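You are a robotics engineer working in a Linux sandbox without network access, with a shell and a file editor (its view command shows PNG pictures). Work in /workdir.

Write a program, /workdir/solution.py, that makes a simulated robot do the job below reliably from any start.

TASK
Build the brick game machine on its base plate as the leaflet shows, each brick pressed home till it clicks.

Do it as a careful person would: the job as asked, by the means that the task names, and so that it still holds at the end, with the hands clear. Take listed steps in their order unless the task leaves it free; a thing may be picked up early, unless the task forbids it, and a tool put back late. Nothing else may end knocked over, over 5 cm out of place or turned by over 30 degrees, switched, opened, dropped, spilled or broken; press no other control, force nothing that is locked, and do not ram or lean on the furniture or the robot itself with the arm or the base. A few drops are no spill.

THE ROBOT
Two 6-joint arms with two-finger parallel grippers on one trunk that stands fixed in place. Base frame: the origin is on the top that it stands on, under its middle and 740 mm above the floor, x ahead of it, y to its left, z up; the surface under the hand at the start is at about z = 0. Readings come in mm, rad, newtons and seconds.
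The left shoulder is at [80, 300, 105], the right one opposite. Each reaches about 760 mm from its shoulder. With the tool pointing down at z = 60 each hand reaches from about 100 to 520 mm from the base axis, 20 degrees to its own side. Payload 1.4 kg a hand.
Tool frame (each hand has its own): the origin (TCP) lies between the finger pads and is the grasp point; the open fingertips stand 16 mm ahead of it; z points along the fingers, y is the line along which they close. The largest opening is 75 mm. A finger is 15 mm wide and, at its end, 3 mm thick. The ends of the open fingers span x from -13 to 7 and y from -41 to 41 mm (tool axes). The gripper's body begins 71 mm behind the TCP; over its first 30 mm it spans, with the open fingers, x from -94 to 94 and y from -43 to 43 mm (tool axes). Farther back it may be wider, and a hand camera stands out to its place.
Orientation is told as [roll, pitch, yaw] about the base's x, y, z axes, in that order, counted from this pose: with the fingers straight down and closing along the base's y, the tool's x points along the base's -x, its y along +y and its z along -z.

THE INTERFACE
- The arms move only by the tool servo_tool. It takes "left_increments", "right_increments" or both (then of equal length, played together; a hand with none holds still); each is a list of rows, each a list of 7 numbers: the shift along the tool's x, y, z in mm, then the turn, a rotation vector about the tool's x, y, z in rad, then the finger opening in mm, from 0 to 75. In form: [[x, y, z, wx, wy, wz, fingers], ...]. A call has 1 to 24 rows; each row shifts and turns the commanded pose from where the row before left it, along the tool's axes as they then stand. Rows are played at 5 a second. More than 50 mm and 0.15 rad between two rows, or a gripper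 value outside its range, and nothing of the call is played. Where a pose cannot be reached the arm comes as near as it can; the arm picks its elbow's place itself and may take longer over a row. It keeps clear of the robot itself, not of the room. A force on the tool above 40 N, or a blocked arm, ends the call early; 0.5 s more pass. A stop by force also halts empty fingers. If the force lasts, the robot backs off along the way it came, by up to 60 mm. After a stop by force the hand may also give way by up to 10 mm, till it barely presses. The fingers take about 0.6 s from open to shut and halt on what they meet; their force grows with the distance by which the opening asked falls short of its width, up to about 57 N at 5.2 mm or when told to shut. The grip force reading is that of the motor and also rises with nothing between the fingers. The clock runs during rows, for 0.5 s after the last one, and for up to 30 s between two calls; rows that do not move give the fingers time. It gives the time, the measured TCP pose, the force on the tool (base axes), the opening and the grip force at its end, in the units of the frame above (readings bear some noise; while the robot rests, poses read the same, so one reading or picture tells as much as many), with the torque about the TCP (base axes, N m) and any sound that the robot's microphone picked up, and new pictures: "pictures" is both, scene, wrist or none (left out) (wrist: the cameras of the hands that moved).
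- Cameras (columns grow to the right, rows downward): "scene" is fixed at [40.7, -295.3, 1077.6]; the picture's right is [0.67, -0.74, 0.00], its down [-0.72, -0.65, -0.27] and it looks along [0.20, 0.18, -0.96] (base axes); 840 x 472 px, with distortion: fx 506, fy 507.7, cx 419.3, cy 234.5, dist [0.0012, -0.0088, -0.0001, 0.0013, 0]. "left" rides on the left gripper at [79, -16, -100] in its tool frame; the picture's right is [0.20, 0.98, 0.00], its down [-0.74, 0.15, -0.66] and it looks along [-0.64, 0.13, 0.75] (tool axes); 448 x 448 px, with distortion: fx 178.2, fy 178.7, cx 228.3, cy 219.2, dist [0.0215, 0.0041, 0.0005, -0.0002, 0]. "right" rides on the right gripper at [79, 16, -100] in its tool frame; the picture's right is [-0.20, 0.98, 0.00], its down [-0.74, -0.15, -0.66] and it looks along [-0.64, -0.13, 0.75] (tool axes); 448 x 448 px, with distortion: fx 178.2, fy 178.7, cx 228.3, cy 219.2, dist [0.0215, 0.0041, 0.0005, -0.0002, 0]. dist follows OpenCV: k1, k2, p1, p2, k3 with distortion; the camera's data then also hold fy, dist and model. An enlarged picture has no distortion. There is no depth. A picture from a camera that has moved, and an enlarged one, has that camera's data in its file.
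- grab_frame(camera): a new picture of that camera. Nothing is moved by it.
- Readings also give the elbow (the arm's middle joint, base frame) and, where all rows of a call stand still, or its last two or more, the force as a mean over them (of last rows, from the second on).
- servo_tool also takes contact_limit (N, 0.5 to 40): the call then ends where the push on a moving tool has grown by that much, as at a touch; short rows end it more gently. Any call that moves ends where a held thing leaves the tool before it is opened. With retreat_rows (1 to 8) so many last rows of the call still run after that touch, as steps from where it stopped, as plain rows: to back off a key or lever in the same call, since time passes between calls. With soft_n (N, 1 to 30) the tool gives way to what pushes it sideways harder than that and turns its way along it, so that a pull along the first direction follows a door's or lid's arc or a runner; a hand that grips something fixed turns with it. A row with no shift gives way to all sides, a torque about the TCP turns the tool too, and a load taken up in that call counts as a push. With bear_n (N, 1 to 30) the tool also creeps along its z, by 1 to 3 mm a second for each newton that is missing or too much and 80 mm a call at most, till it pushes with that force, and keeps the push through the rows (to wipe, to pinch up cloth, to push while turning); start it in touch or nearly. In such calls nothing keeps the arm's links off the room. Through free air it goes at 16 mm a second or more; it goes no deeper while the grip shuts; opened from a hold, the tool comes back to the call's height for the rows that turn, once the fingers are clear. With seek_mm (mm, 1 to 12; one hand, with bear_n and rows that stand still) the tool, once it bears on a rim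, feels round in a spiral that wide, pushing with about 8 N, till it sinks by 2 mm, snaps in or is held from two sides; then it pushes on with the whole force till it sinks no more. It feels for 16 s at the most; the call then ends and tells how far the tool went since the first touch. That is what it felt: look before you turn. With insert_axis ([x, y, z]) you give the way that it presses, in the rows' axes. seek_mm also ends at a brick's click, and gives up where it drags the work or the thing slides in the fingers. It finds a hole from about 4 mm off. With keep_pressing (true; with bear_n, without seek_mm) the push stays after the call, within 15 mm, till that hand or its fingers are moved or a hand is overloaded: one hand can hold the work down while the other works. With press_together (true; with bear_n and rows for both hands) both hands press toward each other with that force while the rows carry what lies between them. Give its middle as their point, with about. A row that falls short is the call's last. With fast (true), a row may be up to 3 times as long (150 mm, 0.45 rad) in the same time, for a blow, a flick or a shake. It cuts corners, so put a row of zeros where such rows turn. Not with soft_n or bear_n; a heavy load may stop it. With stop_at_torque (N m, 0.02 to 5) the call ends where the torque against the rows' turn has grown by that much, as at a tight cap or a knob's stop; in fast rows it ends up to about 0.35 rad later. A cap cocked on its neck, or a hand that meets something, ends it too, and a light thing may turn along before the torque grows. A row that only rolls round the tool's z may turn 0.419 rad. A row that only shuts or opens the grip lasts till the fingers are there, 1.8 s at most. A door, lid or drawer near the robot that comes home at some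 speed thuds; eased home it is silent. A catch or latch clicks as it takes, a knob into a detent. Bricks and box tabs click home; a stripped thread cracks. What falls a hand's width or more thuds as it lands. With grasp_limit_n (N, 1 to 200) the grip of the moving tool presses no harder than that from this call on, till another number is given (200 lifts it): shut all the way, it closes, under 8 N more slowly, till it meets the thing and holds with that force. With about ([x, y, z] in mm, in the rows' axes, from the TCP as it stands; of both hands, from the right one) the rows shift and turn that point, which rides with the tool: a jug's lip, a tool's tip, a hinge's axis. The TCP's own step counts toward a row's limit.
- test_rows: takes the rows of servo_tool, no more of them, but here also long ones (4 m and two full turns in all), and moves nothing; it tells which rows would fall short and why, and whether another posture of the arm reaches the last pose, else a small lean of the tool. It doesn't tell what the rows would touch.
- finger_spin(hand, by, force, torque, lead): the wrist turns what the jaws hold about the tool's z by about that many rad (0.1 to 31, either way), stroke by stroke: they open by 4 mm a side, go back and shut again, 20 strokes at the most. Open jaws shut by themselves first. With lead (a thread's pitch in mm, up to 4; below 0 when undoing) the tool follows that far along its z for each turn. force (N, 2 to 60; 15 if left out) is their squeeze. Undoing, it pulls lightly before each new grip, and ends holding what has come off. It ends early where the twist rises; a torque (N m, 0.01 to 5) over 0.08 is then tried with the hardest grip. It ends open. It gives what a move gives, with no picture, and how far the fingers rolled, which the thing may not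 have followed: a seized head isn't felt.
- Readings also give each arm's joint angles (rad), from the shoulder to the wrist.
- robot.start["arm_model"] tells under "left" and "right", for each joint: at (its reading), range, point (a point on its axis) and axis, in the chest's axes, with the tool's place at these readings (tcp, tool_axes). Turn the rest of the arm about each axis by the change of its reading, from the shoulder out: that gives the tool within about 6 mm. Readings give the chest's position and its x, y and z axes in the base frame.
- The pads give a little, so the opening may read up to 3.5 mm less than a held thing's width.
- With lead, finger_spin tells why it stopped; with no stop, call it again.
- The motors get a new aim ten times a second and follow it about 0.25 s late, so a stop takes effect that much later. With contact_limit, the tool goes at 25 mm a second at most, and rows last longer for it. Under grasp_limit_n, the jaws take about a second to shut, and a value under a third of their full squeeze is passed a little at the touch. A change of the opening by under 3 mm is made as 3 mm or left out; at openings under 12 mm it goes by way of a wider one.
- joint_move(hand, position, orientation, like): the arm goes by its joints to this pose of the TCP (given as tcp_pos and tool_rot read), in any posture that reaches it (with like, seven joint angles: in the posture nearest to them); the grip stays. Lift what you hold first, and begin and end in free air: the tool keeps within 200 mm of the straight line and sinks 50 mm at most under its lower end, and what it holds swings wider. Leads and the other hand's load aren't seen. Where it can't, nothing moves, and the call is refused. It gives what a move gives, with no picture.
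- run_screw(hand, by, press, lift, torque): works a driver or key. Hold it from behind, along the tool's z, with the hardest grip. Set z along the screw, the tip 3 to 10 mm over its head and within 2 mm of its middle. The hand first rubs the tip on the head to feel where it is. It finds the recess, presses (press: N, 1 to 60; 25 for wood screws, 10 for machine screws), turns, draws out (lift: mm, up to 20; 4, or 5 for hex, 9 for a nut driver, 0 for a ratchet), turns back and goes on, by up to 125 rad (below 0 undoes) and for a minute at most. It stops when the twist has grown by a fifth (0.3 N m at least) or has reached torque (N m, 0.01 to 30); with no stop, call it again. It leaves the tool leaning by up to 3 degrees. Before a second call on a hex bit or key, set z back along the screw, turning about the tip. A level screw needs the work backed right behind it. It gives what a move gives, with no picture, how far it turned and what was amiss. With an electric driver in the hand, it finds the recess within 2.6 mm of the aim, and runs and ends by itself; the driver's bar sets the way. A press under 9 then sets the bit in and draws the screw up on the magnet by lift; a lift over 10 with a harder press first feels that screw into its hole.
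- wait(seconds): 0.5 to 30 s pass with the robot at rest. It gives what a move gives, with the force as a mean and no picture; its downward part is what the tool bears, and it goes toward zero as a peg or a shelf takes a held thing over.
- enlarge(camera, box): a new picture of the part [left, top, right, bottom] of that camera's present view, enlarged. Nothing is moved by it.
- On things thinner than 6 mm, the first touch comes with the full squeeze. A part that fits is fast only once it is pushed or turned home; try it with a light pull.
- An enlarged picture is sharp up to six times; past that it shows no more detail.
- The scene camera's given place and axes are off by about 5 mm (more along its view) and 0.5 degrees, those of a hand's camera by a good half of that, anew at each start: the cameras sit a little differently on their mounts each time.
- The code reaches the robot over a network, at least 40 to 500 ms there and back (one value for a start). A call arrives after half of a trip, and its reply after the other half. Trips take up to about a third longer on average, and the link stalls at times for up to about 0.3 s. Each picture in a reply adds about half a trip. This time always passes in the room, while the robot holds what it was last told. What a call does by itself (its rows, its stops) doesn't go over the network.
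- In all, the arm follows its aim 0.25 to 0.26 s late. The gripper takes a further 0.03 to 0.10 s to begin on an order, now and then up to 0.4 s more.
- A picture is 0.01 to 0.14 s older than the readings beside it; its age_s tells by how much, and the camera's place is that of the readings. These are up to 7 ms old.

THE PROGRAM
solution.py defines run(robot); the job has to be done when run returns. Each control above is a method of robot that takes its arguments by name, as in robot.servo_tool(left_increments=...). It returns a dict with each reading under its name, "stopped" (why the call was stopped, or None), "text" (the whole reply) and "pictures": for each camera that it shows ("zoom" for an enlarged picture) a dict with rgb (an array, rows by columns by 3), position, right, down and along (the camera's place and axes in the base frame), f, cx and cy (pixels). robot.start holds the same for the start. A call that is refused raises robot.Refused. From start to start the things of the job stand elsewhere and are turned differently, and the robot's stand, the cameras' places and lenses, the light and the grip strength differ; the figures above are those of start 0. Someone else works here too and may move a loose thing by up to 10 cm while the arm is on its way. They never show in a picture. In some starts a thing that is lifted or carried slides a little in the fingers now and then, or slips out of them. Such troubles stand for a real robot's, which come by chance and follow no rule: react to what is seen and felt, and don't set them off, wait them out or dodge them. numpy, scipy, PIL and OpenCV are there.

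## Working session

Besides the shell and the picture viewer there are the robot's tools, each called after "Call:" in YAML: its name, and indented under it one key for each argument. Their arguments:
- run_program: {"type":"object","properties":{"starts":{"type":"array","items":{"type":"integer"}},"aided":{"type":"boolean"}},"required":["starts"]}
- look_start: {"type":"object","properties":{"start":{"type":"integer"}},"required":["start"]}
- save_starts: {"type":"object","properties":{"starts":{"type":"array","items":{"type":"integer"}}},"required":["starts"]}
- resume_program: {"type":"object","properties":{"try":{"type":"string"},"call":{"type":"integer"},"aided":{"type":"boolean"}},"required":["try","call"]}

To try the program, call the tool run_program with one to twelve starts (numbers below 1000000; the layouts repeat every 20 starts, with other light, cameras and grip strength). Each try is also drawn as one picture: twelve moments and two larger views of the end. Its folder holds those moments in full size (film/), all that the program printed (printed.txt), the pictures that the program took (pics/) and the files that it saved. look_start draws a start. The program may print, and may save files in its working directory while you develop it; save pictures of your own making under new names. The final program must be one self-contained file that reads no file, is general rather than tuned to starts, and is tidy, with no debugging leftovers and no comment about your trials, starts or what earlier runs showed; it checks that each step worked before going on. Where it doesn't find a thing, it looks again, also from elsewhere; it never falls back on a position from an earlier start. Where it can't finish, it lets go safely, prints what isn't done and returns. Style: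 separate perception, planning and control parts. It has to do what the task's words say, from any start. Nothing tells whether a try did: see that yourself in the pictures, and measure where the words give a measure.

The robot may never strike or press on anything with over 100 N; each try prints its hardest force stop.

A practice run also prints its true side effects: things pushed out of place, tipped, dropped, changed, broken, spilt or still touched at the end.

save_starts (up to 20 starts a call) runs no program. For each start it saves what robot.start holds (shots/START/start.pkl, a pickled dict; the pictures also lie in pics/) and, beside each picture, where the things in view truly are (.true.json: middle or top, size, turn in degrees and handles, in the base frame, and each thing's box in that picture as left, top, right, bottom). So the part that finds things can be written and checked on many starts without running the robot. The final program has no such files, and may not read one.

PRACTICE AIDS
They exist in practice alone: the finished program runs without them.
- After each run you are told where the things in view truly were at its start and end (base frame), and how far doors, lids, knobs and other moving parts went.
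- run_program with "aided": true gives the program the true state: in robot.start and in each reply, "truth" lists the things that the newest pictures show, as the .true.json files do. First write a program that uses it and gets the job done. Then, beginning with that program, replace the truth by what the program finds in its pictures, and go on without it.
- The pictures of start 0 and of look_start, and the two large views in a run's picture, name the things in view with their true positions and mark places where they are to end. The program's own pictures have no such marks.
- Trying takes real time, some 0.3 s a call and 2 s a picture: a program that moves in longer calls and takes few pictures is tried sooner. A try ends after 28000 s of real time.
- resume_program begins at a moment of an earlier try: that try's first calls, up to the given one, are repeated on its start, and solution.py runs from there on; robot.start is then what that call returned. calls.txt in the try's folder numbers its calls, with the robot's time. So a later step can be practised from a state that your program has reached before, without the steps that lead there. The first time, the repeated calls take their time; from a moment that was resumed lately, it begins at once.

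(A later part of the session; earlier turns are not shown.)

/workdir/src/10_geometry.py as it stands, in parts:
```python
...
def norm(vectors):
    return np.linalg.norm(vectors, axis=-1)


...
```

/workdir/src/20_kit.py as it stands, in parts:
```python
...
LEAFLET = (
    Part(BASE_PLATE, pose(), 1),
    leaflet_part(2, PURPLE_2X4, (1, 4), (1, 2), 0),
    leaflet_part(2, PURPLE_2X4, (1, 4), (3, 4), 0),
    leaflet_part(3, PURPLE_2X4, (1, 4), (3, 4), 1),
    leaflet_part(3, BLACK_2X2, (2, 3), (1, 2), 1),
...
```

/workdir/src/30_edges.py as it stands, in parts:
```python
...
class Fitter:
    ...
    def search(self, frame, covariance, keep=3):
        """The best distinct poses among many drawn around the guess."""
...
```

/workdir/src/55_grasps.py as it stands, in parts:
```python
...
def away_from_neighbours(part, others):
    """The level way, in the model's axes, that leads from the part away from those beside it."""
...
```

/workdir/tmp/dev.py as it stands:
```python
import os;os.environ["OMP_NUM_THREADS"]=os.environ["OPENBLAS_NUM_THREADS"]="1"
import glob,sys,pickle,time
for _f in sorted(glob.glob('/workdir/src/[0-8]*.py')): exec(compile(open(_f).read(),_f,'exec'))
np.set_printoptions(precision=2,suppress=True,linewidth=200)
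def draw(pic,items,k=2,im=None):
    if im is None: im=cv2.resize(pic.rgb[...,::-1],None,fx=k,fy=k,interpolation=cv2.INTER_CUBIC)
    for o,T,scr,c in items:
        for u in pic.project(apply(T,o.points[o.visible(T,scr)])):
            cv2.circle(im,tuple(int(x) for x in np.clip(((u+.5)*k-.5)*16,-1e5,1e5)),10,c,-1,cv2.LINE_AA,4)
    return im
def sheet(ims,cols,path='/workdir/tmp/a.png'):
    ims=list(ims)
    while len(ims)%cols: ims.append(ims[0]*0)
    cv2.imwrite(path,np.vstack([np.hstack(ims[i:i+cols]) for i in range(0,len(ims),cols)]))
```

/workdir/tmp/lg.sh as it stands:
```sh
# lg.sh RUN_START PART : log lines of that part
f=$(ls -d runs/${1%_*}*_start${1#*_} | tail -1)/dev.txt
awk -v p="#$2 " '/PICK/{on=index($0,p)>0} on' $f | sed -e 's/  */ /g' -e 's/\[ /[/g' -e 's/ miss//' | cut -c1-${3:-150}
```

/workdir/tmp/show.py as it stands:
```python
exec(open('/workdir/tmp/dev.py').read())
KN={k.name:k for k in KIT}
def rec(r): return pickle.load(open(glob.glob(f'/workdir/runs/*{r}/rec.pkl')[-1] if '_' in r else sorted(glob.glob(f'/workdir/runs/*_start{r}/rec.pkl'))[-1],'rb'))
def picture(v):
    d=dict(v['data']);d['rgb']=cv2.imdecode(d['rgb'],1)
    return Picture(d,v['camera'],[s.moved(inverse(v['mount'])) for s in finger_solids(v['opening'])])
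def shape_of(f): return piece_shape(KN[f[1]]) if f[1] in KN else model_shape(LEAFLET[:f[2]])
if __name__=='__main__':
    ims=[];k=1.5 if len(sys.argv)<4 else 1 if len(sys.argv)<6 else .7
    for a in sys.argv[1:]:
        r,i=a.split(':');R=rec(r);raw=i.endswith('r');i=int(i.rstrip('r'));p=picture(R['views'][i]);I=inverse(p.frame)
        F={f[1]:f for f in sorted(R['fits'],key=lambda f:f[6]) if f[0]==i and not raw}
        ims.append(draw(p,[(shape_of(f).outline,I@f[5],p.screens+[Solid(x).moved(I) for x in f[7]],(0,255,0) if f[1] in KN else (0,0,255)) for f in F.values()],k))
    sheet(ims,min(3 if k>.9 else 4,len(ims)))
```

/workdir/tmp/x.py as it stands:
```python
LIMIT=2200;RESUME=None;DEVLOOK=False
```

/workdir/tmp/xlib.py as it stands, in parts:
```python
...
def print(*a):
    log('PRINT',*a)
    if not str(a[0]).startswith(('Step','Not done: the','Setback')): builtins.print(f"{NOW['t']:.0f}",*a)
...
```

```bash
cd /workdir && cat src/30_edges.py
```

```text
# =============================================================================
# Perception: fitting brick models to the edges in a picture
# =============================================================================

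EDGE, SMOOTH, RIM, STUD_FOOT = range(4)
DIRECTIONS = 16


def camera_frame(data):
    return pose(rot(rotvec(np.array([data["right"], data["down"], data["along"]]).T)), data["position"])


class Picture:
    """An enlarged picture with its camera's pose and the solids, in the camera's axes, that screen its view."""

    def __init__(self, data, frame, screens=()):
        self.frame, self.screens = frame, list(screens)
        self.rgb = np.ascontiguousarray(data["rgb"])
        self.f = data["f"]
        self.centre = np.array([data["cx"], data["cy"]])
        self.size = np.array(self.rgb.shape[1::-1])
        self.smooth = cv2.GaussianBlur(self.rgb.astype(np.float32), (0, 0), 0.8)
        self.slopes = [cv2.Sobel(self.smooth, -1, *order, scale=1 / 8) for order in ((1, 0), (0, 1))]
        self.grain = max(0.25, float(np.median(norm(self.slopes[0][::3, ::3]))))
        self._edge_maps = {}

    def halved(self):
        cx, cy = (self.centre - 0.5) / 2
        small = cv2.resize(self.rgb, None, fx=0.5, fy=0.5, interpolation=cv2.INTER_AREA)
        return Picture({"rgb": small, "f": self.f / 2, "cx": cx, "cy": cy}, self.frame, self.screens)

    def project(self, points):
        """Pixels of points given in the camera's axes."""
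        return points[..., :2] / np.maximum(points[..., 2:], 1.0) * self.f + self.centre

    def rays(self, pixels):
        flat = (np.asarray(pixels, float) - self.centre) / self.f
        return np.concatenate([flat, np.ones_like(flat[..., :1])], -1)

    def on_level(self, pixels, height):
        """Where the rays of the pixels meet a level plane of the base frame."""
        rays = self.rays(pixels) @ self.frame[:3, :3].T
        return self.frame[:3, 3] + rays * (height - self.frame[2, 3]) / np.minimum(rays[..., 2:], -1e-3)

    def contains(self, pixels, margin=2):
        return ((pixels >= margin) & (pixels <= self.size - 1 - margin)).all(-1)

    def motion(self, frame, points):
        """Pixels of a body's points, and how they change with a twist of the body."""
        seen = apply(frame, points)
        by_shift = np.zeros((len(points), 2, 3))
        by_shift[:, 0, 0] = by_shift[:, 1, 1] = 1
        by_shift[:, :, 2] = -seen[:, :2] / seen[:, 2:]
        by_shift = by_shift @ frame[:3, :3] * (self.f / seen[:, 2])[:, None, None]
        return self.project(seen), np.concatenate([by_shift, np.cross(points[:, None], by_shift)], 2)

    def sureness(self, slope, colour):
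        """From 0 to 1: how clearly a slope of colour stands out from grain and shading."""
        level = 2.2 * self.grain + 0.012 * colour.mean(-1)
        return slope ** 2 / (slope ** 2 + level ** 2)

    def edge_maps(self, blur):
        """Nearness of edges: a map for each direction of brightening, then for each line direction."""
        if blur not in self._edge_maps:
            dx, dy = self.slopes
            angle = 0.5 * np.arctan2(2 * (dx * dy).sum(2), (dx * dx - dy * dy).sum(2))
            across = dx * np.cos(angle)[..., None] + dy * np.sin(angle)[..., None]
            slope = norm(across)
            rows, columns = np.indices(slope.shape, np.float32)
            crest = np.ones(slope.shape, bool)
            for side in (-1, 1):
                crest &= slope >= cv2.remap(slope, columns + side * np.cos(angle), rows + side * np.sin(angle),
                                            cv2.INTER_LINEAR)
            weight = crest * self.sureness(slope, self.smooth) ** 2
            angle = angle + np.float32(np.pi) * (across.sum(2) < 0)
            maps = []
            for index in range(DIRECTIONS):
                agreement = np.clip(1.5 - np.abs(wrap(angle * (DIRECTIONS / 2 / np.pi) - index, DIRECTIONS)), 0, 1)
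                maps.append(cv2.GaussianBlur(weight * agreement, (0, 0), blur) * blur * 2.5)
            maps = np.array(maps)
            maps = np.minimum(np.r_[maps, maps[:DIRECTIONS // 2] + maps[DIRECTIONS // 2:]], 1)
            maps[:, [0, -1]] = maps[:, :, [0, -1]] = 0
            self._edge_maps[blur] = maps
        return self._edge_maps[blur]


@dataclass(eq=False)
class View:
    """What a hand camera took, with the arm's state at that time."""
    data: dict
    calibration: Calibration
    q: np.ndarray
    push: np.ndarray
    opening: float

    @property
    def camera(self):
        return self.calibration.tool(self.q, self.push) @ self.calibration.mount

    def picture(self):
        fingers = [solid.moved(inverse(self.calibration.mount)) for solid in finger_solids(self.opening)]
        return Picture(self.data, self.camera, fingers)


def sample(image, pixels):
    pixels = pixels.astype(np.float32)
    return cv2.remap(image, pixels[..., 0], pixels[..., 1], cv2.INTER_CUBIC, borderMode=cv2.BORDER_REPLICATE)


class Outline:
    """Points along the edges and stud rims of joined bodies; seams within one colour are left out."""

    def __init__(self, solids, colours, studs=np.zeros((0, 3))):
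        self.solids = solids
        self.studs = studs[np.min([solid.distance(studs + Z) for solid in solids], 0) > 0]
        rows = []
        for solid, colour in zip(solids, colours):
            rows += self._edges(solid, [other for other, c in zip(solids, colours) if c == colour and other is not solid])
        for stud, outward in itertools.product(self.studs, ring(12)):
            along = np.cross(Z, outward)
            rows.append([*stud + outward * HOLE_RADIUS + STUD_HEIGHT * Z, *along, *Z, *Z, RIM])
            rows.append([*stud + outward * STUD_RADIUS, *along, *outward, *Z, STUD_FOOT])
        rows = np.array(rows)
        self.points, self.along, self.face_a, self.face_b = np.split(rows[:, :12], 4, 1)
        self.sort = rows[:, 12].astype(int)

    @classmethod
    def of_parts(cls, parts):
        return cls([part.kind.solid.moved(part.frame) for part in parts], [part.kind.colour for part in parts],
                   np.concatenate([apply(part.frame, part.kind.studs) for part in parts]))

    @classmethod
    def of_fingertips(cls, opening):
        outline = cls(finger_solids(opening, 1), ["black", "black"])
        outline.sort[:] = SMOOTH
        return outline

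    @staticmethod
    def _edges(solid, alike):
        on_face = np.abs(solid.corners @ solid.planes[:, :3].T + solid.planes[:, 3]) < 1e-3
        for i, j in itertools.combinations(range(len(solid.corners)), 2):
            faces = solid.planes[on_face[i] & on_face[j], :3]
            if len(faces) < 2:
                continue
            span = solid.corners[j] - solid.corners[i]
            count = max(1, round(norm(span) / 2.2))
            points = solid.corners[i] + np.outer((np.arange(count) + 0.5) / count, span)
            for other in alike:
                points = points[other.distance(points) > 0.5]
            for point in points:
                yield [*point, *unit(span), *faces[0], *faces[1], SMOOTH if faces[0] @ faces[1] > 0.9 else EDGE]

    def visible(self, frame, screens=()):
        """Indices of the points in sight; the frame and the screening solids are in the camera's axes."""
        eye = inverse(frame)[:3, 3]
        view = unit(eye - self.points)
        a, b = (view * self.face_a).sum(1), (view * self.face_b).sum(1)
        facing = np.choose(self.sort, [np.maximum(a, b) > 0.04, a * b < 0, a > 0.35, (a > 0.2) & (b > 0.2)])
        index = np.flatnonzero(facing)
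        for solid in self.solids:
            index = index[~solid.blocks(self.points[index], eye, -0.05)]
        for solid in screens:
            index = index[~solid.blocks(apply(frame, self.points[index]), ORIGIN, 1.0)]
        offset = self.points[index, None] - self.studs
        ray = view[index, None]
        rise = np.where(np.abs(ray[..., 2]) < 1e-6, 1e-6, ray[..., 2])
        ends = np.sort([-offset[..., 2] / rise, (STUD_HEIGHT - 0.3 - offset[..., 2]) / rise], 0)
        nearest = -(offset * ray)[..., :2].sum(2) / np.maximum((ray[..., :2] ** 2).sum(2), 1e-9)
        nearest = np.clip(nearest, np.maximum(ends[0], 1.0), ends[1])
        behind_stud = (ends[1] > 1.0) & (norm((offset + nearest[..., None] * ray)[..., :2]) < STUD_RADIUS + 0.15)
        return index[~behind_stud.any(1)]


@dataclass
class Fit:
    frame: np.ndarray        # the body in the camera's axes
    score: float             # share of its outline that lies on edges
    rim_score: float = None  # the same for the stud rims alone, where some are in sight


class Fitter:
    """Finds the pose of an outline in a picture, from a guess with given standard deviations."""

    def __init__(self, picture, outline, screens=()):
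        self.picture, self.outline, self.screens = picture, outline, screens

    def _layout(self, frame, index=None):
        """Visible points: indices, pixels, pixel motion and normals (outward at the studs)."""
        if index is None:
            index = self.outline.visible(frame, self.screens)
            index = index[self.picture.contains(self.picture.project(apply(frame, self.outline.points[index])))]
        pixels, motion = self.picture.motion(frame, self.outline.points[index])
        along = unit(np.einsum("nij,nj->ni", motion[:, :, :3], self.outline.along[index]))
        return index, pixels, motion, along[:, ::-1] * [-1, 1]

    def search(self, frame, covariance, keep=3):
        """The best distinct poses among many drawn around the guess."""
        index, pixels, motion, normals = self._layout(frame)
        if len(index) < 12:
            return [frame]
        random = np.random.default_rng(0)
        chosen = random.permutation(len(index))[:220]
        pixels, motion, normals = pixels[chosen], motion[chosen], normals[chosen]
        layer = np.round(np.arctan2(normals[:, 1], normals[:, 0]) * DIRECTIONS / 2 / np.pi).astype(int) % DIRECTIONS
        layer = np.where(self.outline.sort[index[chosen]] >= RIM, layer, DIRECTIONS + layer % (DIRECTIONS // 2))
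        root = np.linalg.cholesky(covariance)
        _, reach, axes = np.linalg.svd((motion @ root).reshape(-1, 6) / np.sqrt(len(pixels)), full_matrices=False)
        root = root @ axes.T
        effect = (motion @ root).astype(np.float32)
        width, height = self.picture.size
        maps = self.picture.edge_maps(2.0).ravel()

        def merit(draws):
            single = draws.astype(np.float32)
            u = np.clip(single @ effect[:, 0].T + np.float32(pixels[:, 0] + 0.5), 0, width - 1).astype(np.int32)
            v = np.clip(single @ effect[:, 1].T + np.float32(pixels[:, 1] + 0.5), 0, height - 1).astype(np.int32)
            return maps[(layer * height + v) * width + u].mean(1) - 0.004 * (draws ** 2).sum(1)

        count = int(np.clip(np.prod(1 + reach / 1.5) * 6, 300, 12000))
        draws = np.r_[np.zeros((1, 6)), random.normal(size=(count, 6)) * np.where(reach > 2, 1.2, 0.5)]
        merits = merit(draws)
        best = np.argsort(-merits)[:24]
        draws, merits = draws[best], merits[best]
        for step in (3, 2.5, 2, 1.5, 1.2, 1, 0.7, 0.5):
            trials = draws[:, None] + random.normal(size=(len(draws), 24, 6)) * np.minimum(0.6 * step / reach, 0.6)
            trials[:, 0] = draws
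            results = merit(trials.reshape(-1, 6)).reshape(len(draws), -1)
            draws, merits = trials[np.arange(len(draws)), results.argmax(1)], results.max(1)
        distinct = []
        for draw in draws[np.argsort(-merits)]:
            if all(norm((draw - other) * reach) > 3 for other in distinct):
                distinct.append(draw)
        return [twisted(frame, root @ draw) for draw in distinct[:keep]]

    def _crossings(self, index, pixels, normals, reach):
        """Edges that cross the normals: for each its point's number, its offset and its sureness."""
        steps = np.arange(-reach, reach + 0.01, 0.5)
        line = pixels[:, None] + normals[:, None] * steps[:, None]
        dx, dy = (sample(image, line) for image in self.picture.slopes)
        nx, ny = normals.T[..., None, None]
        across = dx * nx + dy * ny
        slope, aslant = norm(across), norm(dx * ny - dy * nx)
        wrong_way = (self.outline.sort[index] >= RIM)[:, None] & (across.sum(2) < 0)
        weight = self.picture.sureness(slope, sample(self.picture.smooth, line)) ** 2 * ~wrong_way
        weight *= np.exp(-(aslant / (0.6 * slope + 1e-6)) ** 2)
        owner, step = np.nonzero((slope[:, 1:-1] > slope[:, :-2]) & (slope[:, 1:-1] >= slope[:, 2:]))
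        before, peak, after = (slope[owner, step + k] for k in range(3))
        offset = steps[step + 1] + 0.25 * (after - before) / (2 * peak - before - after)
        return owner, offset, weight[owner, step + 1]

    def refine(self, frame, guess, covariance):
        stiffness = np.linalg.inv(covariance)
        for widths in ((2.0, 1.6, 1.3, 1.0), (1.0, 0.8, 0.6, 0.6, 0.5, 0.5, 0.5)):
            index, pixels, motion, normals = self._layout(frame)
            if len(index) < 12:
                return Fit(frame, 0.0)
            owner, offset, sureness = self._crossings(index, pixels, normals, round(3 * widths[0]))
            effect = np.einsum("ni,nij->nj", normals, motion)[owner]
            strayed, twist = twist_between(guess, frame), np.zeros(6)
            for width in widths:
                weight = sureness * np.exp(-0.5 * ((offset - effect @ twist) / width) ** 2)
                weight /= np.bincount(owner, weight, len(index))[owner] + 0.2
                information = effect.T @ (effect * weight[:, None]) / width ** 2
                twist = np.linalg.solve(information + stiffness,
                                        effect.T @ (weight * offset) / width ** 2 - stiffness @ strayed)
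            frame = twisted(frame, twist)
        match = np.zeros(len(index))
        np.maximum.at(match, owner, np.sqrt(sureness) * np.exp(-0.5 * ((offset - effect @ twist) / 0.7) ** 2))
        rims = self.outline.sort[index] == RIM
        return Fit(frame, match.mean(), match[rims].mean() if rims.sum() > 5 else None)

    def fit(self, guess, covariance, keep=3):
        """Searches in a smaller picture first where the guess may be off by many pixels."""
        scale = self.picture.f / max(guess[2, 3], 1)
        if scale > 2.2 and scale * np.sqrt(covariance[0, 0] + covariance[1, 1]) > 9:
            coarse = Fitter(self.picture.halved, self.outline, self.screens)
            starts = [coarse.refine(start, guess, covariance).frame for start in coarse.search(guess, covariance, keep)]
        else:
            starts = self.search(guess, covariance, keep)
        best = max((self.refine(start, guess, covariance) for start in starts), key=lambda fit: fit.score)
        return self.refine(best.frame, guess, covariance)


def spread(shifts, turns, about=ORIGIN, axes=np.eye(3)):
    """Covariance of a twist from standard deviations of shifts and of turns about a point, along the axes."""
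    lever = np.kron(np.eye(2), axes)
    lever[:3, 3:] = np.cross(about, axes.T).T
    return lever @ np.diag(np.r_[np.ones(3) * shifts, np.ones(3) * turns] ** 2) @ lever.T
```

```bash
cd /workdir && sh tmp/lg.sh 031_223 16 130 | sed -e 's/^\[[0-9]* c[0-9]* //' | head -36; echo; sh tmp/lg.sh 031_231 10 130 | sed -e 's/^\[[0-9]* c[0-9]* //' | head -30; echo;  sh tmp/lg.sh 031_233 6 130 | sed -e 's/^\[[0-9]* c[0-9]* //' | head -44
```

```text
v318] PICK #16 purple 1x4 brick [189. 149. 13.] y72 t1 s0.80 left cost 4.2 facing 3 pitch -0.45 studs False skew 0.00 
v319] found ['purple 1x4 brick [188. 148. 12.] y72 t1 s0.85']
v320] grasp err [0.18 0.4 -0.16 0.02 -0.36 0.34] pulses 0 s0.68
v321] held 62.5 0.57 [0.06 -0.17 -0.25 0.26 0.34 0.11]
v322] appro 24.0 [-7.99 -5.81 28.68 0.63 0.19 -1.52] 0.63 0.63 F [-5.3 6.3 -4.4] W [374. -1.7 111. ] [0. -0.3] d0.0
v323] land 0 [0.63 -8.47 5.4 -6.07 0.7 -1.13] 0.61 0.69 F [6.2 -8.3 5.6] W [370.1 -4.2 110.9] [-0.3 -1.2] d-0.2
v324] land 0 [-0.3 -0.24 10.23 6.54 -0.05 0.77] 0.52 0.66 F [-4. 6.2 -4.2] W [370.8 -3.9 110.7] [-0.1 -0.4] d-0.4
v326] obser 0 [-4.13 -3.09 9.89 0.95 0.8 -1.37] 0.56 0.60 F [-0.8 -0.1 0.2] W [360. 4.3 110.5] [-0.2 -0.3] d-0.5
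v326] land 0 [-4.13 -3.09 9.89 0.95 0.8 -1.37] 0.56 0.60 F [-0.8 -0.1 0.2] W [360. 4.3 110.5] [-0.2 -0.3] d-0.5
v327] land 0 [0.03 0.65 7.11 -1.11 0.54 -0.92] 0.52 0.67 F [0.1 1. -1.9] W [359.2 4.4 110.4] [-0.3 -1.1] d-0.6
v328] land 0 [0.12 -0.33 9.8 -1.16 0.38 -0.29] 0.53 0.66 F [-2.3 2.4 -1.6] W [359.6 4.1 110.4] [-0.2 -1. ] d-0.4
v329] land 0 [0.62 0.41 7.4 -1.22 0.17 -0.77] 0.51 0.66 F [-2.3 3.4 -3.5] W [359.7 5.1 110.9] [-0.2 -0.9] d-0.6
v330] land 0 [0.42 -1.12 5.7 -6.32 -0.01 -0.82] 0.59 0.65 F [-5. 5.7 -1.3] W [359.7 5.1 110.3] [-0.2 -0.9] d0.2
v331] push 3.5 [0.32 -1.69 5.99 -8.12 0.06 -0.74] 0.58 0.66 F [-2.2 1.3 3. ] W [359.6 5.4 110.1] [-0.3 -0.9] d0.5
v332] push 9.0 [0.35 -1.58 5.9 -7.74 0.07 -0.67] 0.56 0.65 F [-0.9 -0.3 8.2] W [359. 5. 109.3] [-0.3 -1.1] d0.0
v333] push 12.0 [0.21 -1.76 5.98 -8.23 0.24 -0.96] 0.58 0.67 F [-1.9 1.8 10.2] W [358. 4.6 108.7] [-0.3 -1.3] d0.5
v334] push 15.0 [0.18 -1.88 5.96 -8.32 0.26 -0.97] 0.59 0.65 F [-2.2 2.7 13.3] W [357.6 4.8 107.9] [-0.4 -1.4] d0.7
v335] land 0 [0.51 -3.2 9.29 -7.91 0.83 -1.28] 0.53 0.65 F [4.1 -4.1 0. ] W [359.4 4.7 110.6] [-0.2 -0.9] d-1.9
v336] land 0 [2.79 -6.13 8.38 -1.23 0.5 0.84] 0.56 0.70 F [-1.5 2.8 -2.3] W [356. 2.7 111. ] [-0.2 -0.4] d-1.5
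v337] land 0 [0.46 -2.65 7.92 -0.81 -0.02 -2.22] 0.52 0.68 F [-1.5 1.2 -0.2] W [353.7 5.7 110.9] [-0.1 -0.5] d-1.3
v338] land 0 [-0.2 -2.88 7.65 -0.78 0.19 -1.8 ] 0.56 0.70 F [-2. 2.5 -2.3] W [351. 6.5 110.8] [-0.3 -0.5] d-1.0
v339] land 0 [-0.6 -2.8 7.26 -0.15 0.1 -1.63] 0.59 0.71 F [-1.1 3. -2. ] W [348.6 7.5 111. ] [-0.1 -0.5] d-0.8
v340] land 0 [-1.03 -2.72 6.88 0.51 0.21 -1.66] 0.56 0.70 F [-0.2 0.7 0. ] W [345.9 8.8 110.8] [-0.3 -0.4] d-1.2
v341] land 0 [-0.87 -2.85 5.78 -0.8 -0.15 -1.6 ] 0.58 0.69 F [-0.8 1.6 -0.6] W [342.3 10.5 110.7] [-0.2 -0.6] d-0.7
v342] land 0 [-2.76 -2.94 8.86 -0.92 0.77 -1.84] 0.54 0.70 F [-1. 1.3 -1.3] W [340.5 11.9 110.9] [-0.2 -0.5] d-1.0
v343] land 0 [-2.43 -2.53 8.35 0.83 0.56 -1.81] 0.54 0.72 F [-1.3 1.2 -0.6] W [338. 13.9 110.8] [-0.3 -0.4] d-1.4
v344] land 0 [0.16 -2.73 5.96 -0.73 -0.54 -1.69] 0.54 0.71 F [-3.2 5. -3.8] W [333.7 14.4 110.8] [-0.2 -0.7] d-0.5
v345] land 0 [-0.16 -3.01 5.91 -1.09 -0.36 -1.61] 0.54 0.70 F [0.8 -0.1 -0.6] W [330.8 14.9 111.1] [-0.3 -0.5] d-0.4
v346] land 0 [-0.32 -2.87 5.49 0.01 -0.33 -1.67] 0.51 0.71 F [-3.8 2.7 -1.6] W [328. 15.7 111.2] [-0.2 -0.5] d-0.7
v347] land 0 [-1.5 -3.25 4.42 0.28 -0.49 -1.3 ] 0.56 0.73 F [-5.6 6.8 -1.4] W [325.2 16.1 111. ] [-0.2 -0.5] d-0.4
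v348] land 0 [-1.18 -3.08 7.72 0.26 -0.4 -0.97] 0.50 0.72 F [3.4 -4.6 0.7] W [324.7 15.9 111.6] [-0.2 -0.5] d0.2
v349] land 0 [-0.72 -2.81 12.93 -0.17 1.47 -1.08] 0.52 0.77 F [-1.6 3.5 -2.5] W [319.1 16.4 110.5] [-0.5 -0.6] d-1.0
v350] land 0 [-0.59 -3.27 4.23 -0.04 0.01 -0.75] 0.54 0.72 F [-1.4 2.4 -1.9] W [316.6 15.3 111.7] [-0.2 -0.5] d-0.4
v351] land 0 [-1.34 -3. 6.41 -0.08 0.27 -1.09] 0.55 0.75 F [-3.5 5.6 -4. ] W [312.8 14.7 111.2] [-0.3 -0.5] d-0.4
v352] land 0 [-1.05 -2.98 6.28 0.21 0.01 -1.33] 0.54 0.76 F [-2.4 4.4 -2.6] W [309.4 15. 111.5] [-0.2 -0.5] d-0.8
v353] land 0 [-1.81 -2.91 7.35 0.36 0.59 -1.38] 0.53 0.75 F [-1.6 2.4 -2.1] W [306. 14.8 111.3] [-0.3 -0.5] d-0.7

v197] PICK #10 purple 1x4 brick [231. 212. 20.] y116 t0 s0.97 left cost 3.8 facing 3 pitch -0.45 studs False skew 0.00 
v198] found ['purple 1x4 brick [231. 214. 20.] y116 t0 s0.92', 'purple 2x4 plate [309. 290. 13.] y137 t13 s0.89']
v200] grasp err [0.21 -0.21 1.09 -0.82 0.58 0.15] pulses 1 s0.76
v201] held 62.7 0.71 [-0.15 -0.22 1.08 -0.95 0.81 -0.34]
v202] appro 24.0 [-1.3 -7.97 29.83 0.27 0.16 0.95] 0.77 0.81 F [-6.6 8.1 -4.3] W [373. -54.1 72.2] [0.1 0.1] d0.0
v203] land 0 [-2.43 -3.13 5.07 -0.52 1.63 -2.69] 0.57 0.74 F [8. -10.3 3.7] W [373.9 -51. 73.1] [-0.1 -0.1] d-1.2
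v204] land 0 [-3.86 0.44 14.81 0.16 0.74 0.28] 0.65 0.74 F [-2.2 2.5 -0.3] W [375.8 -51.7 72.5] [0.1 0.1] d0.5
v205] land 0 [0.68 0.33 4.8 -1.15 1.26 -3.32] 0.57 0.72 F [2.1 -0.6 -0.5] W [373.7 -51.3 72.7] [-0. 0.] d-1.1
v206] land 0 [-2.55 -2.83 11.75 0.32 0.39 1.4 ] 0.62 0.76 F [-2.2 3.3 -1.8] W [374.2 -51.4 72.4] [0. 0.1] d0.3
v207] land 0 [0.66 -0.6 5.98 -0.97 0.57 -1.44] 0.55 0.73 F [4.3 -6.5 3.1] W [372.9 -49.6 73. ] [-0.1 0.1] d-0.9
v208] land 0 [-0.02 -0.05 11.33 0.6 0.54 0.9 ] 0.62 0.75 F [-6.1 9.4 -4.7] W [373.3 -50.2 72.8] [-0. 0.2] d0.3
v209] land 0 [0.28 0.12 6.64 -1.51 0.11 -0.57] 0.56 0.73 F [0.5 0.8 -0.6] W [372.3 -50. 73.3] [0. 0.1] d-0.9
v210] land 0 [0.25 0.14 5.19 -1.31 0.13 -1.2 ] 0.55 0.74 F [-2. 3.9 1.8] W [372.2 -49.9 72.3] [-0.1 0. ] d-0.2
v211] push 3.5 [0.1 0.22 5.15 -1.27 0.41 -1.54] 0.57 0.73 F [3.4 -2.1 5.8] W [372.2 -49.9 72.2] [-0.1 0. ] d-0.9
v212] push 9.0 [0.1 0.21 5.2 -1.42 0.52 -1.66] 0.56 0.73 F [-2. 4.8 8. ] W [371.5 -49.9 71.2] [-0.2 -0.2] d-0.6
v213] push 12.0 [0.08 0.32 5.22 -1.3 0.59 -1.82] 0.56 0.74 F [-0.8 0.9 13.9] W [371.5 -49.7 70.5] [-0.3 -0.3] d-0.7
v214] push 15.0 [-0.08 0.47 5.24 -0.84 0.65 -2.38] 0.55 0.74 F [-1.8 3.5 15.6] W [371.2 -49.9 70.2] [-0.2 -0.3] d-1.0
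v215] land 0 [0.04 -0.99 7.76 -0.81 1.1 -2.84] 0.51 0.74 F [3.2 -4. -1.1] W [372.6 -49.6 73.5] [0.1 0. ] d-2.7
v216] land 0 [-3.5 -2.57 15.05 -0.2 1.13 1.71] 0.63 0.75 F [2.5 -0.9 2.2] W [372.1 -49.8 72.5] [0. 0.1] d-0.6
v217] land 0 [0.67 -2.74 5.09 -6.67 0.04 -0.35] 0.68 0.73 F [2.8 -3. 2.7] W [370.5 -47.9 72.6] [-0.1 0.1] d-0.2
v218] land 0 [2.15 -5.2 6.67 -2.27 0.38 -0.26] 0.60 0.79 F [-2.2 4.1 -1.7] W [368.2 -50.2 72.6] [0.1 0.1] d-0.2
v219] land 0 [-1.36 -2.43 8.21 -0.44 0.6 -0.24] 0.55 0.81 F [-3.7 4.9 -2.4] W [367.5 -49.2 72.7] [-0. 0.1] d0.4
v220] land 0 [-1.29 -2.21 8.18 -1.74 0.32 -1.62] 0.60 0.80 F [3.1 -2.8 1.7] W [365.9 -47.7 73.1] [0.1 0.2] d-0.0
v221] land 0 [-1.32 -2.33 7.84 -0.78 0.72 -1.54] 0.60 0.81 F [-3.2 3.7 -2.1] W [363.7 -46.7 73.1] [0.1 0.1] d0.1
v222] land 0 [-1.11 -2.14 7.53 -0. 0.43 -1.81] 0.60 0.81 F [1.1 -0.9 -0.3] W [360. -45.3 72.9] [0.1 0.1] d-0.1
v223] land 0 [-1.55 -2.37 6.75 0.38 0.63 -1.55] 0.59 0.81 F [4.2 -5.9 4. ] W [358.2 -44.5 73.2] [0.1 0.2] d-0.2
v224] land 0 [-0.79 -2.5 4.56 -0.06 -0.15 -1.66] 0.62 0.80 F [1.6 -1.1 -0.1] W [357.6 -43.1 73.1] [0.1 0.1] d-0.2
v225] land 0 [-1.17 -2.34 7.09 0.28 0.38 -1.48] 0.58 0.80 F [0.6 1.2 0.3] W [355.7 -43.3 72.4] [0. 0.2] d-0.2
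v226] land 0 [-0.77 -2.55 4.57 0.38 0.08 -1.55] 0.61 0.81 F [-1.5 2.6 -1.7] W [353.5 -42.4 72.8] [0.1 0.2] d0.1
v227] land 0 [-0.77 -2.56 4.21 0.73 -0.38 -1.59] 0.60 0.81 F [3. -2.9 4.8] W [350.7 -41. 73. ] [0.1 0.3] d0.1

v127] PICK #6 purple 1x2 brick [203. -90. 7.] y-122 t89 s0.87 right cost 15.7 facing 3 pitch -1.05 studs False skew 0.00
v128] found []
v130] grasp err [0.29 -0.47 -0.16 -0.64 -0.77 -0.3 ] pulses 1 s0.81
v131] held 31.2 0.87 [-0.49 -0.22 -0.28 1.16 -0.88 -0.67]
v132] found ['purple 1x2 brick [148. -1. 15.] y2 t2 s0.91']
v132] PICK #6 purple 1x2 brick [148. -1. 15.] y2 t2 s0.91 right cost 5.3 facing 1 pitch -0.15 studs True skew 0.00 None
v133] found ['purple 1x2 brick [147. -1. 15.] y2 t1 s0.92']
v136] grasp err [-0.05 0.11 0.1 -0.13 -0.11 -0.35] pulses 4 s0.76
v137] held 24.3 0.79 [-0.02 -0.3 -0.33 0.33 -0.08 -0.11]
v138] appro 0 [-4.15 -6.02 32.24 -0.21 -0.93 0.02] 0.75 0.76 F [-8.3 -10.3 -5.6] W [370.1 21.2 35. ] [0. -1.3] d0.0
v139] land 0 [-7.59 -12.6 0.11 -1.27 0.2 0.64] 0.75 0.63 F [8.6 9.2 2.9] W [373.9 24. 36.4] [0. -1.3] d-0.1
v140] land 0 [1.49 1.56 20.78 3.56 -0.82 -0.3 ] 0.76 0.70 F [-0.6 -0.5 2.1] W [376.7 28. 34.5] [0.2 -1.3] d0.0
v141] land 0 [1.22 1.01 19.63 1.84 -0.48 -0.35] 0.75 0.72 F [-0.1 -1.1 3.6] W [378.4 28.2 34.3] [-0.1 -1.3] d-0.0
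v142] land 0 [1.15 0.92 19.62 1.68 -0.35 0.23] 0.76 0.71 F [1.8 2. 5.4] W [378.4 28.6 34.5] [-0.2 -1.2] d-0.0
v143] land 0 [1.15 0.92 19.59 1.69 -0.35 0.22] 0.74 0.70 F [-1. -0.5 3. ] W [378.1 27.1 34.3] [0.1 -1.3] d-0.1
v144] land 0 [1.18 0.97 19.61 1.71 -0.39 0.07] 0.75 0.72 F [3.2 2.6 4.9] W [378.2 27.4 34.4] [0.1 -1.3] d-0.0
v145] land 0 [1.17 0.94 19.59 1.59 -0.32 0.21] 0.76 0.72 F [0. 1.7 4.9] W [378.2 27.3 34.4] [0.1 -1.2] d-0.1
v146] land 0 [1.15 0.93 19.59 1.55 -0.25 0.23] 0.75 0.72 F [-1.4 -1.4 4. ] W [378.3 27.3 34.3] [0.1 -1.2] d-0.1
v147] land 0 [1.11 0.94 19.55 1.39 -0.22 0.07] 0.77 0.69 F [-1.7 -1. 4.3] W [378.4 27.6 34.3] [0. -1.2] d-0.1
v148] land 0 [1.12 0.96 19.57 1.39 -0.24 -0.12] 0.76 0.70 F [0.5 0.6 5.3] W [378.3 27.7 34.2] [0. -1.2] d-0.1
v149] land 0 [1.13 0.91 19.49 1.3 -0.08 0.3 ] 0.77 0.71 F [-2.8 -1.6 2.8] W [378.6 27.3 34.3] [-0. -1.1] d-0.1
v149] HEARD pop | ['nudge', '<lambda>']
v150] land 0 [1.11 0.94 19.55 1.26 -0.09 0.15] 0.76 0.71 F [-1. -1.2 2.7] W [378.6 27.3 34.3] [-0. -1.2] d-0.1
v151] land 0 [1.17 0.95 19.51 0.99 -0.12 0.03] 0.76 0.70 F [-2.7 -1.5 5. ] W [378.3 27.6 33.1] [0.1 -1.1] d-0.2
v152] land 0 [0.92 -0.63 21.17 0.98 0.05 0.04] 0.75 0.71 F [4. 4.9 0.5] W [378.4 27.4 35.4] [-0. -0.9] d-0.1
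v153] land 0 [1.87 1.7 19.38 0.87 -0.35 -0.03] 0.74 0.72 F [-2.1 -1.7 2.1] W [378.4 27.3 34.2] [0.1 -1.2] d-0.1
v154] land 0 [1.87 1.72 19.45 1.66 -0.52 0.09] 0.75 0.72 F [-2.4 -2.5 2.7] W [379.7 26.6 34.2] [0.1 -1.2] d-0.1
v155] land 0 [1.88 1.75 19.45 1.64 -0.51 0.04] 0.76 0.72 F [-1.9 -1.5 3.4] W [380.9 26.9 34.2] [-0.2 -1.2] d-0.1
v156] land 0 [1.86 1.7 19.45 1.66 -0.63 -0.11] 0.74 0.72 F [-1.8 -3.7 1.8] W [381.1 26.9 34.1] [-0.1 -1.2] d-0.1
v157] land 0 [1.83 1.64 19.49 1.55 -0.52 -0.11] 0.76 0.72 F [1.6 2.6 4.9] W [380.4 27.6 34.3] [-0.2 -1.2] d-0.1
v158] land 0 [1.9 1.77 19.51 1.68 -0.62 -0.53] 0.75 0.71 F [-2.8 -3.2 2.8] W [380.4 27.6 34.2] [-0.2 -1.2] d-0.1
v159] land 0 [1.89 1.74 19.51 1.65 -0.65 -0.54] 0.75 0.70 F [0.9 0.5 5.7] W [380.2 27.8 34.5] [-0.2 -1.2] d-0.0
v160] land 0 [1.85 1.7 19.49 1.56 -0.55 -0.44] 0.74 0.70 F [0.2 1.6 5.3] W [379.8 28.1 34.5] [-0.2 -1.2] d-0.1
v161] land 0 [1.84 1.65 19.48 1.51 -0.59 -0.49] 0.76 0.71 F [-4.1 -4.2 1.2] W [379.7 28.2 34.5] [-0.2 -1.2] d-0.1
v162] land 0 [1.85 1.64 19.47 1.48 -0.59 -0.52] 0.75 0.71 F [-3.6 -2.7 1.5] W [379.8 28.1 34.5] [-0.2 -1.2] d-0.0
v163] land 0 [1.8 1.63 19.43 1.4 -0.44 -0.33] 0.74 0.71 F [-2.5 -1.6 2.2] W [380.4 27.5 34.5] [-0.2 -1.2] d-0.1
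v164] land 0 [1.81 1.59 19.44 1.11 -0.47 -0.47] 0.74 0.71 F [-0.9 -1.7 8.8] W [379.8 28.3 33.5] [-0.1 -1.1] d-0.1
v165] land 0 [1.52 -0.05 20.65 1.23 -0.52 -0.52] 0.76 0.71 F [2.8 3.4 0. ] W [380.5 28. 35.8] [-0.3 -1. ] d-0.1
v166] land 0 [-0.31 3.57 19.06 2.38 0.41 -0.14] 0.76 0.71 F [1.4 2.5 4. ] W [379.6 27.5 34.8] [-0.1 -0.9] d-0.1
v167] land 0 [-0.27 3.49 19.09 2.42 0.37 0.11] 0.76 0.72 F [-0.5 -0.5 3.8] W [380.6 27.8 34.5] [-0.3 -1. ] d-0.1
v168] land 0 [-0.22 3.41 19.06 2.3 0.35 0.41] 0.74 0.71 F [0.2 1.2 5.1] W [380.8 27.6 34.4] [-0.2 -1. ] d-0.1
v169] land 0 [-0.23 3.39 19.07 2.45 0.41 0.48] 0.76 0.71 F [-1.7 -0.7 4.1] W [380.7 27.8 34.3] [-0.3 -1.1] d-0.1
v170] land 0 [-0.3 3.25 19.07 2.53 0.41 -0.01] 0.75 0.72 F [5. 6. 7.8] W [381.2 27.8 34.6] [-0.4 -1.1] d-0.1
v171] land 0 [-0.25 3.17 19.05 2.52 0.44 0.16] 0.76 0.72 F [1. 0.2 4.6] W [380.4 28.2 34.4] [-0.3 -1.1] d-0.1
```

```bash
cd /workdir && python3 tmp/show.py 233:138 233:139 233:141 2>&1 | tail -1; ls runs/031_start233 runs/031_start225; cat tmp/off.py; cat mk.sh
```

```text
IndexError: list index out of range
runs/031_start225:
calls.txt
dev.txt
film.png
printed.txt
rec.pkl
solution.py

runs/031_start233:
calls.txt
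dev.txt
film.png
printed.txt
solution.py
exec(open('/workdir/tmp/show.py').read().split("if __name__")[0])
class Fake:
    Refused=KeyError
    def __init__(s,start): s.start=start
def job_at(r,call=None):
    R=rec(r);j=Job(Fake(R['start']));ks=sorted(R['snaps']);k=ks[0] if call is None else max(c for c in ks if c<=call);S=R['snaps'][k]
    for a,d in zip(j.arms,S['arms']):
        d=dict(d);a.calibration.mount=d.pop('mount');a.calibration.offsets=d.pop('offsets');a.__dict__.update(d)
    w=j.world;w.board=Board(S['board'],S['board']+BOARD_SIZE);w.model=Thing(model_shape(LEAFLET[:S['model'][1]]),S['model'][0])
    w.pieces=[Thing(piece_shape(KN[n]),f,.8) for n,f in S['pieces']]
    j.R=R
    return j
def desc(t): return f"{t.kind.name} {t.centre.round()} y{np.degrees(heading(t.frame)):.0f} t{np.degrees(np.arccos(np.clip(t.frame[2,2],-1,1))):.0f} s{t.score:.2f}"
cat src/[0-8]*.py tmp/xlib.py tmp/x.py > solution.py
```

```bash
cd /workdir && cat > tmp/t40.py <<'E'
exec(open('/workdir/tmp/dev.py').read())
import re
rows=[]
for f in sorted(glob.glob('runs/031*/dev.txt')):
    prev=None
    for l in open(f):
        if 'PICK' in l: part=int(re.search(r'#(\d+)',l)[1]);pk=l
        m=re.search(r' (\w+) +\S+ miss \[([^\]]*)\].* F \[([^\]]*)\] W \[([^\]]*)\]',l)
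        if not m: continue
        v=np.array(m[2].split(),float);F=np.array(m[3].split(),float);W=np.array(m[4].split(),float)
        if m[1]=='land' and prev and prev[0]=='appro':
            a=5*away_from_neighbours(LEAFLET[part],LEAFLET[:part])
            rows.append((f[-11:-8],part,re.search(r'(left|right)',pk)[1][0],re.search(r'pitch (\S+)',pk)[1],np.round(norm(a),1),v,prev[1],F,prev[2],np.round(norm((W-prev[3])[:2]),1)))
        prev=(m[1],v,F,W)
e=np.array([np.hypot(abs(norm(r[5][:2])-r[4]),r[5][2]-8.25) for r in rows])
print(len(e),np.percentile(e,[25,50,75,90,97]))
print('z',np.percentile([r[5][2] for r in rows],[3,10,25,50,75,90,97]))
for i in np.argsort(-e)[:22]: print(*rows[i])
E
python3 tmp/t40.py
```

```text
173 [1.39 2.2  3.08 4.11 5.09]
z [ 4.14  4.6   5.85  7.26  8.32  9.1  10.04]
233 6 r -0.15 7.1 [ -7.59 -12.6    0.11  -1.27   0.2    0.64] [-4.15 -6.02 32.24 -0.21 -0.93  0.02] [8.6 9.2 2.9] [ -8.3 -10.3  -5.6] 4.7
223 8 l -0.15 5.0 [ 0.01 -0.54  3.42  0.42  0.99 -0.2 ] [ -2.67 -14.9   32.39  -0.77   0.28  -0.18] [ 7.8 -8.5  4.2] [-8.3  9.  -5.7] 3.8
233 10 l -0.30 5.0 [ 0.93  0.19  4.1  -1.1  -1.85 -2.74] [ 2.44  4.97 28.92 -0.51 -0.57 -0.84] [11.  -6.7  4. ] [-5.4  3.9 -3.6] 0.7
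231 9 r -0.15 0.0 [ 3.3   0.46  4.15 -0.06 -0.22 -0.23] [ 1.53  0.62 31.52 -0.77  0.29  0.28] [7.9 5.3 4.1] [-7.  -6.1 -5.9] 1.4
223 10 r -0.30 5.0 [-2.49 -7.79  4.14 -0.76 -0.25  0.4 ] [ 4.41  0.38 32.79  0.65  0.08  0.6 ] [6.9 7.4 3.5] [-7.8 -8.1 -5. ] 4.8
233 13 l -0.15 0.0 [ 2.32 -0.5   3.67  0.61  0.15  0.13] [ 1.33 -2.29 35.19 -0.84  0.41  0.09] [10.3 -4.   3.2] [-9.6  6.2 -5.5] 0.8
230 3 l -0.60 0.0 [-1.02  2.25  4.23 -0.26 -0.03 -0.21] [-3.39  3.48 26.85  0.46 -1.51 -0.25] [  5.1 -13.3   3.3] [-6.7 10.2 -4.1] 0.9
231 3 l -0.15 0.0 [-1.17  2.26  4.31  0.22 -0.04 -0.24] [-5.87  4.11 32.46  0.02  0.5  -1.02] [  8.4 -11.8   2.9] [-9.5 11.4 -5.8] 0.7
233 15 r -0.60 0.0 [-2.34 -0.64  4.32 -0.17 -0.04  0.5 ] [-3.92 -7.03 36.31  0.8   0.17  0.77] [8.  8.3 4.5] [-9.6 -9.3 -6.3] 1.6
223 16 l -0.45 5.0 [ 0.63 -8.47  5.4  -6.07  0.7  -1.13] [-7.99 -5.81 28.68  0.63  0.19 -1.52] [ 6.2 -8.3  5.6] [-5.3  6.3 -4.4] 4.6
230 7 l -0.60 0.0 [-0.78  1.33  4.22  0.51 -0.   -0.05] [-5.6  -2.53 31.74  0.57 -0.02 -0.56] [  5.7 -12.1   4.4] [-4.9 10.  -4.7] 1.3
231 7 l -0.30 0.0 [ 3.73 -0.82  6.44  0.16  0.16  0.05] [-13.16  -2.42  29.39   0.43   1.8   -1.55] [ 6.6 -8.6  3.1] [-2.   3.7  0.3] 3.5
222 15 r -0.30 0.0 [ 1.12  3.99  7.44  0.32 -0.22 -0.33] [ 3.23  3.62 27.02 -0.57 -0.87 -1.06] [7.5 1.6 3.5] [-3.5 -3.3 -4.9] 1.7
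225 9 r -0.30 0.0 [ 1.75 -0.67  4.5   0.36 -0.86 -0.92] [-6.45  1.71 27.43 -1.11  0.12  0.72] [3.9 8.7 3.5] [-3.3 -7.7 -4.6] 1.3
236 1 l -0.15 0.0 [ 1.25  1.12  4.43  0.29 -0.74 -0.25] [-6.53 -0.83 32.27 -0.94 -0.71 -0.14] [ 3.9 -9.8  2.4] [-2.9  6.2 -2.8] 1.5
223 3 l -0.15 0.0 [ 0.16  1.98  4.62  0.33 -0.12 -0.31] [-4.01  5.46 31.99  0.48 -0.12 -0.14] [ 7.  -8.1  2.6] [-7.3  8.9 -3.8] 1.6
233 17 l -0.45 0.0 [ 2.05 -0.48  4.69 -0.05 -0.18  0.67] [-1.68 -3.99 29.42 -0.69  0.7  -1.4 ] [ 9.2 -5.2  5.1] [-8.2  5.8 -6.4] 1.6
230 4 l -0.60 5.0 [-3.95  2.96  4.14  0.19 -0.09 -0.05] [-10.56  -8.28  31.16   0.23  -0.04  -1.17] [  4.7 -10.8   2.5] [-4.4  9.7 -2.8] 3.6
231 10 r 0.00 5.0 [-3.77 -0.63  4.32  1.45 -0.13 -0.17] [ 4.17 -8.36 27.97 -0.85 -0.1   0.71] [6.5 4.  3. ] [-5.5 -5.  -4.8] 2.1
231 2 l -0.30 5.0 [ 3.8  -7.22  5.66 -0.92 -0.25  0.15] [-6.62  4.41 34.71  1.06  0.45 -0.5 ] [ 1.7 -2.9  1.5] [-7.8  9.5 -3. ] 4.6
226 1 r -0.15 0.0 [-2.34  2.11  5.68  0.24  1.01 -0.01] [-3.54  1.34 29.51 -0.73  0.6  -0.06] [-0.7 -0.2  3. ] [3.9 1.7 0.2] 0.2
234 1 r -0.15 0.0 [-2.31  0.28  4.97  0.16  0.55 -0.11] [-4.4  -0.13 27.26 -0.07  0.98 -0.03] [ 0.4 -0.3  3.8] [6.6 1.7 2.3] 0.2
```

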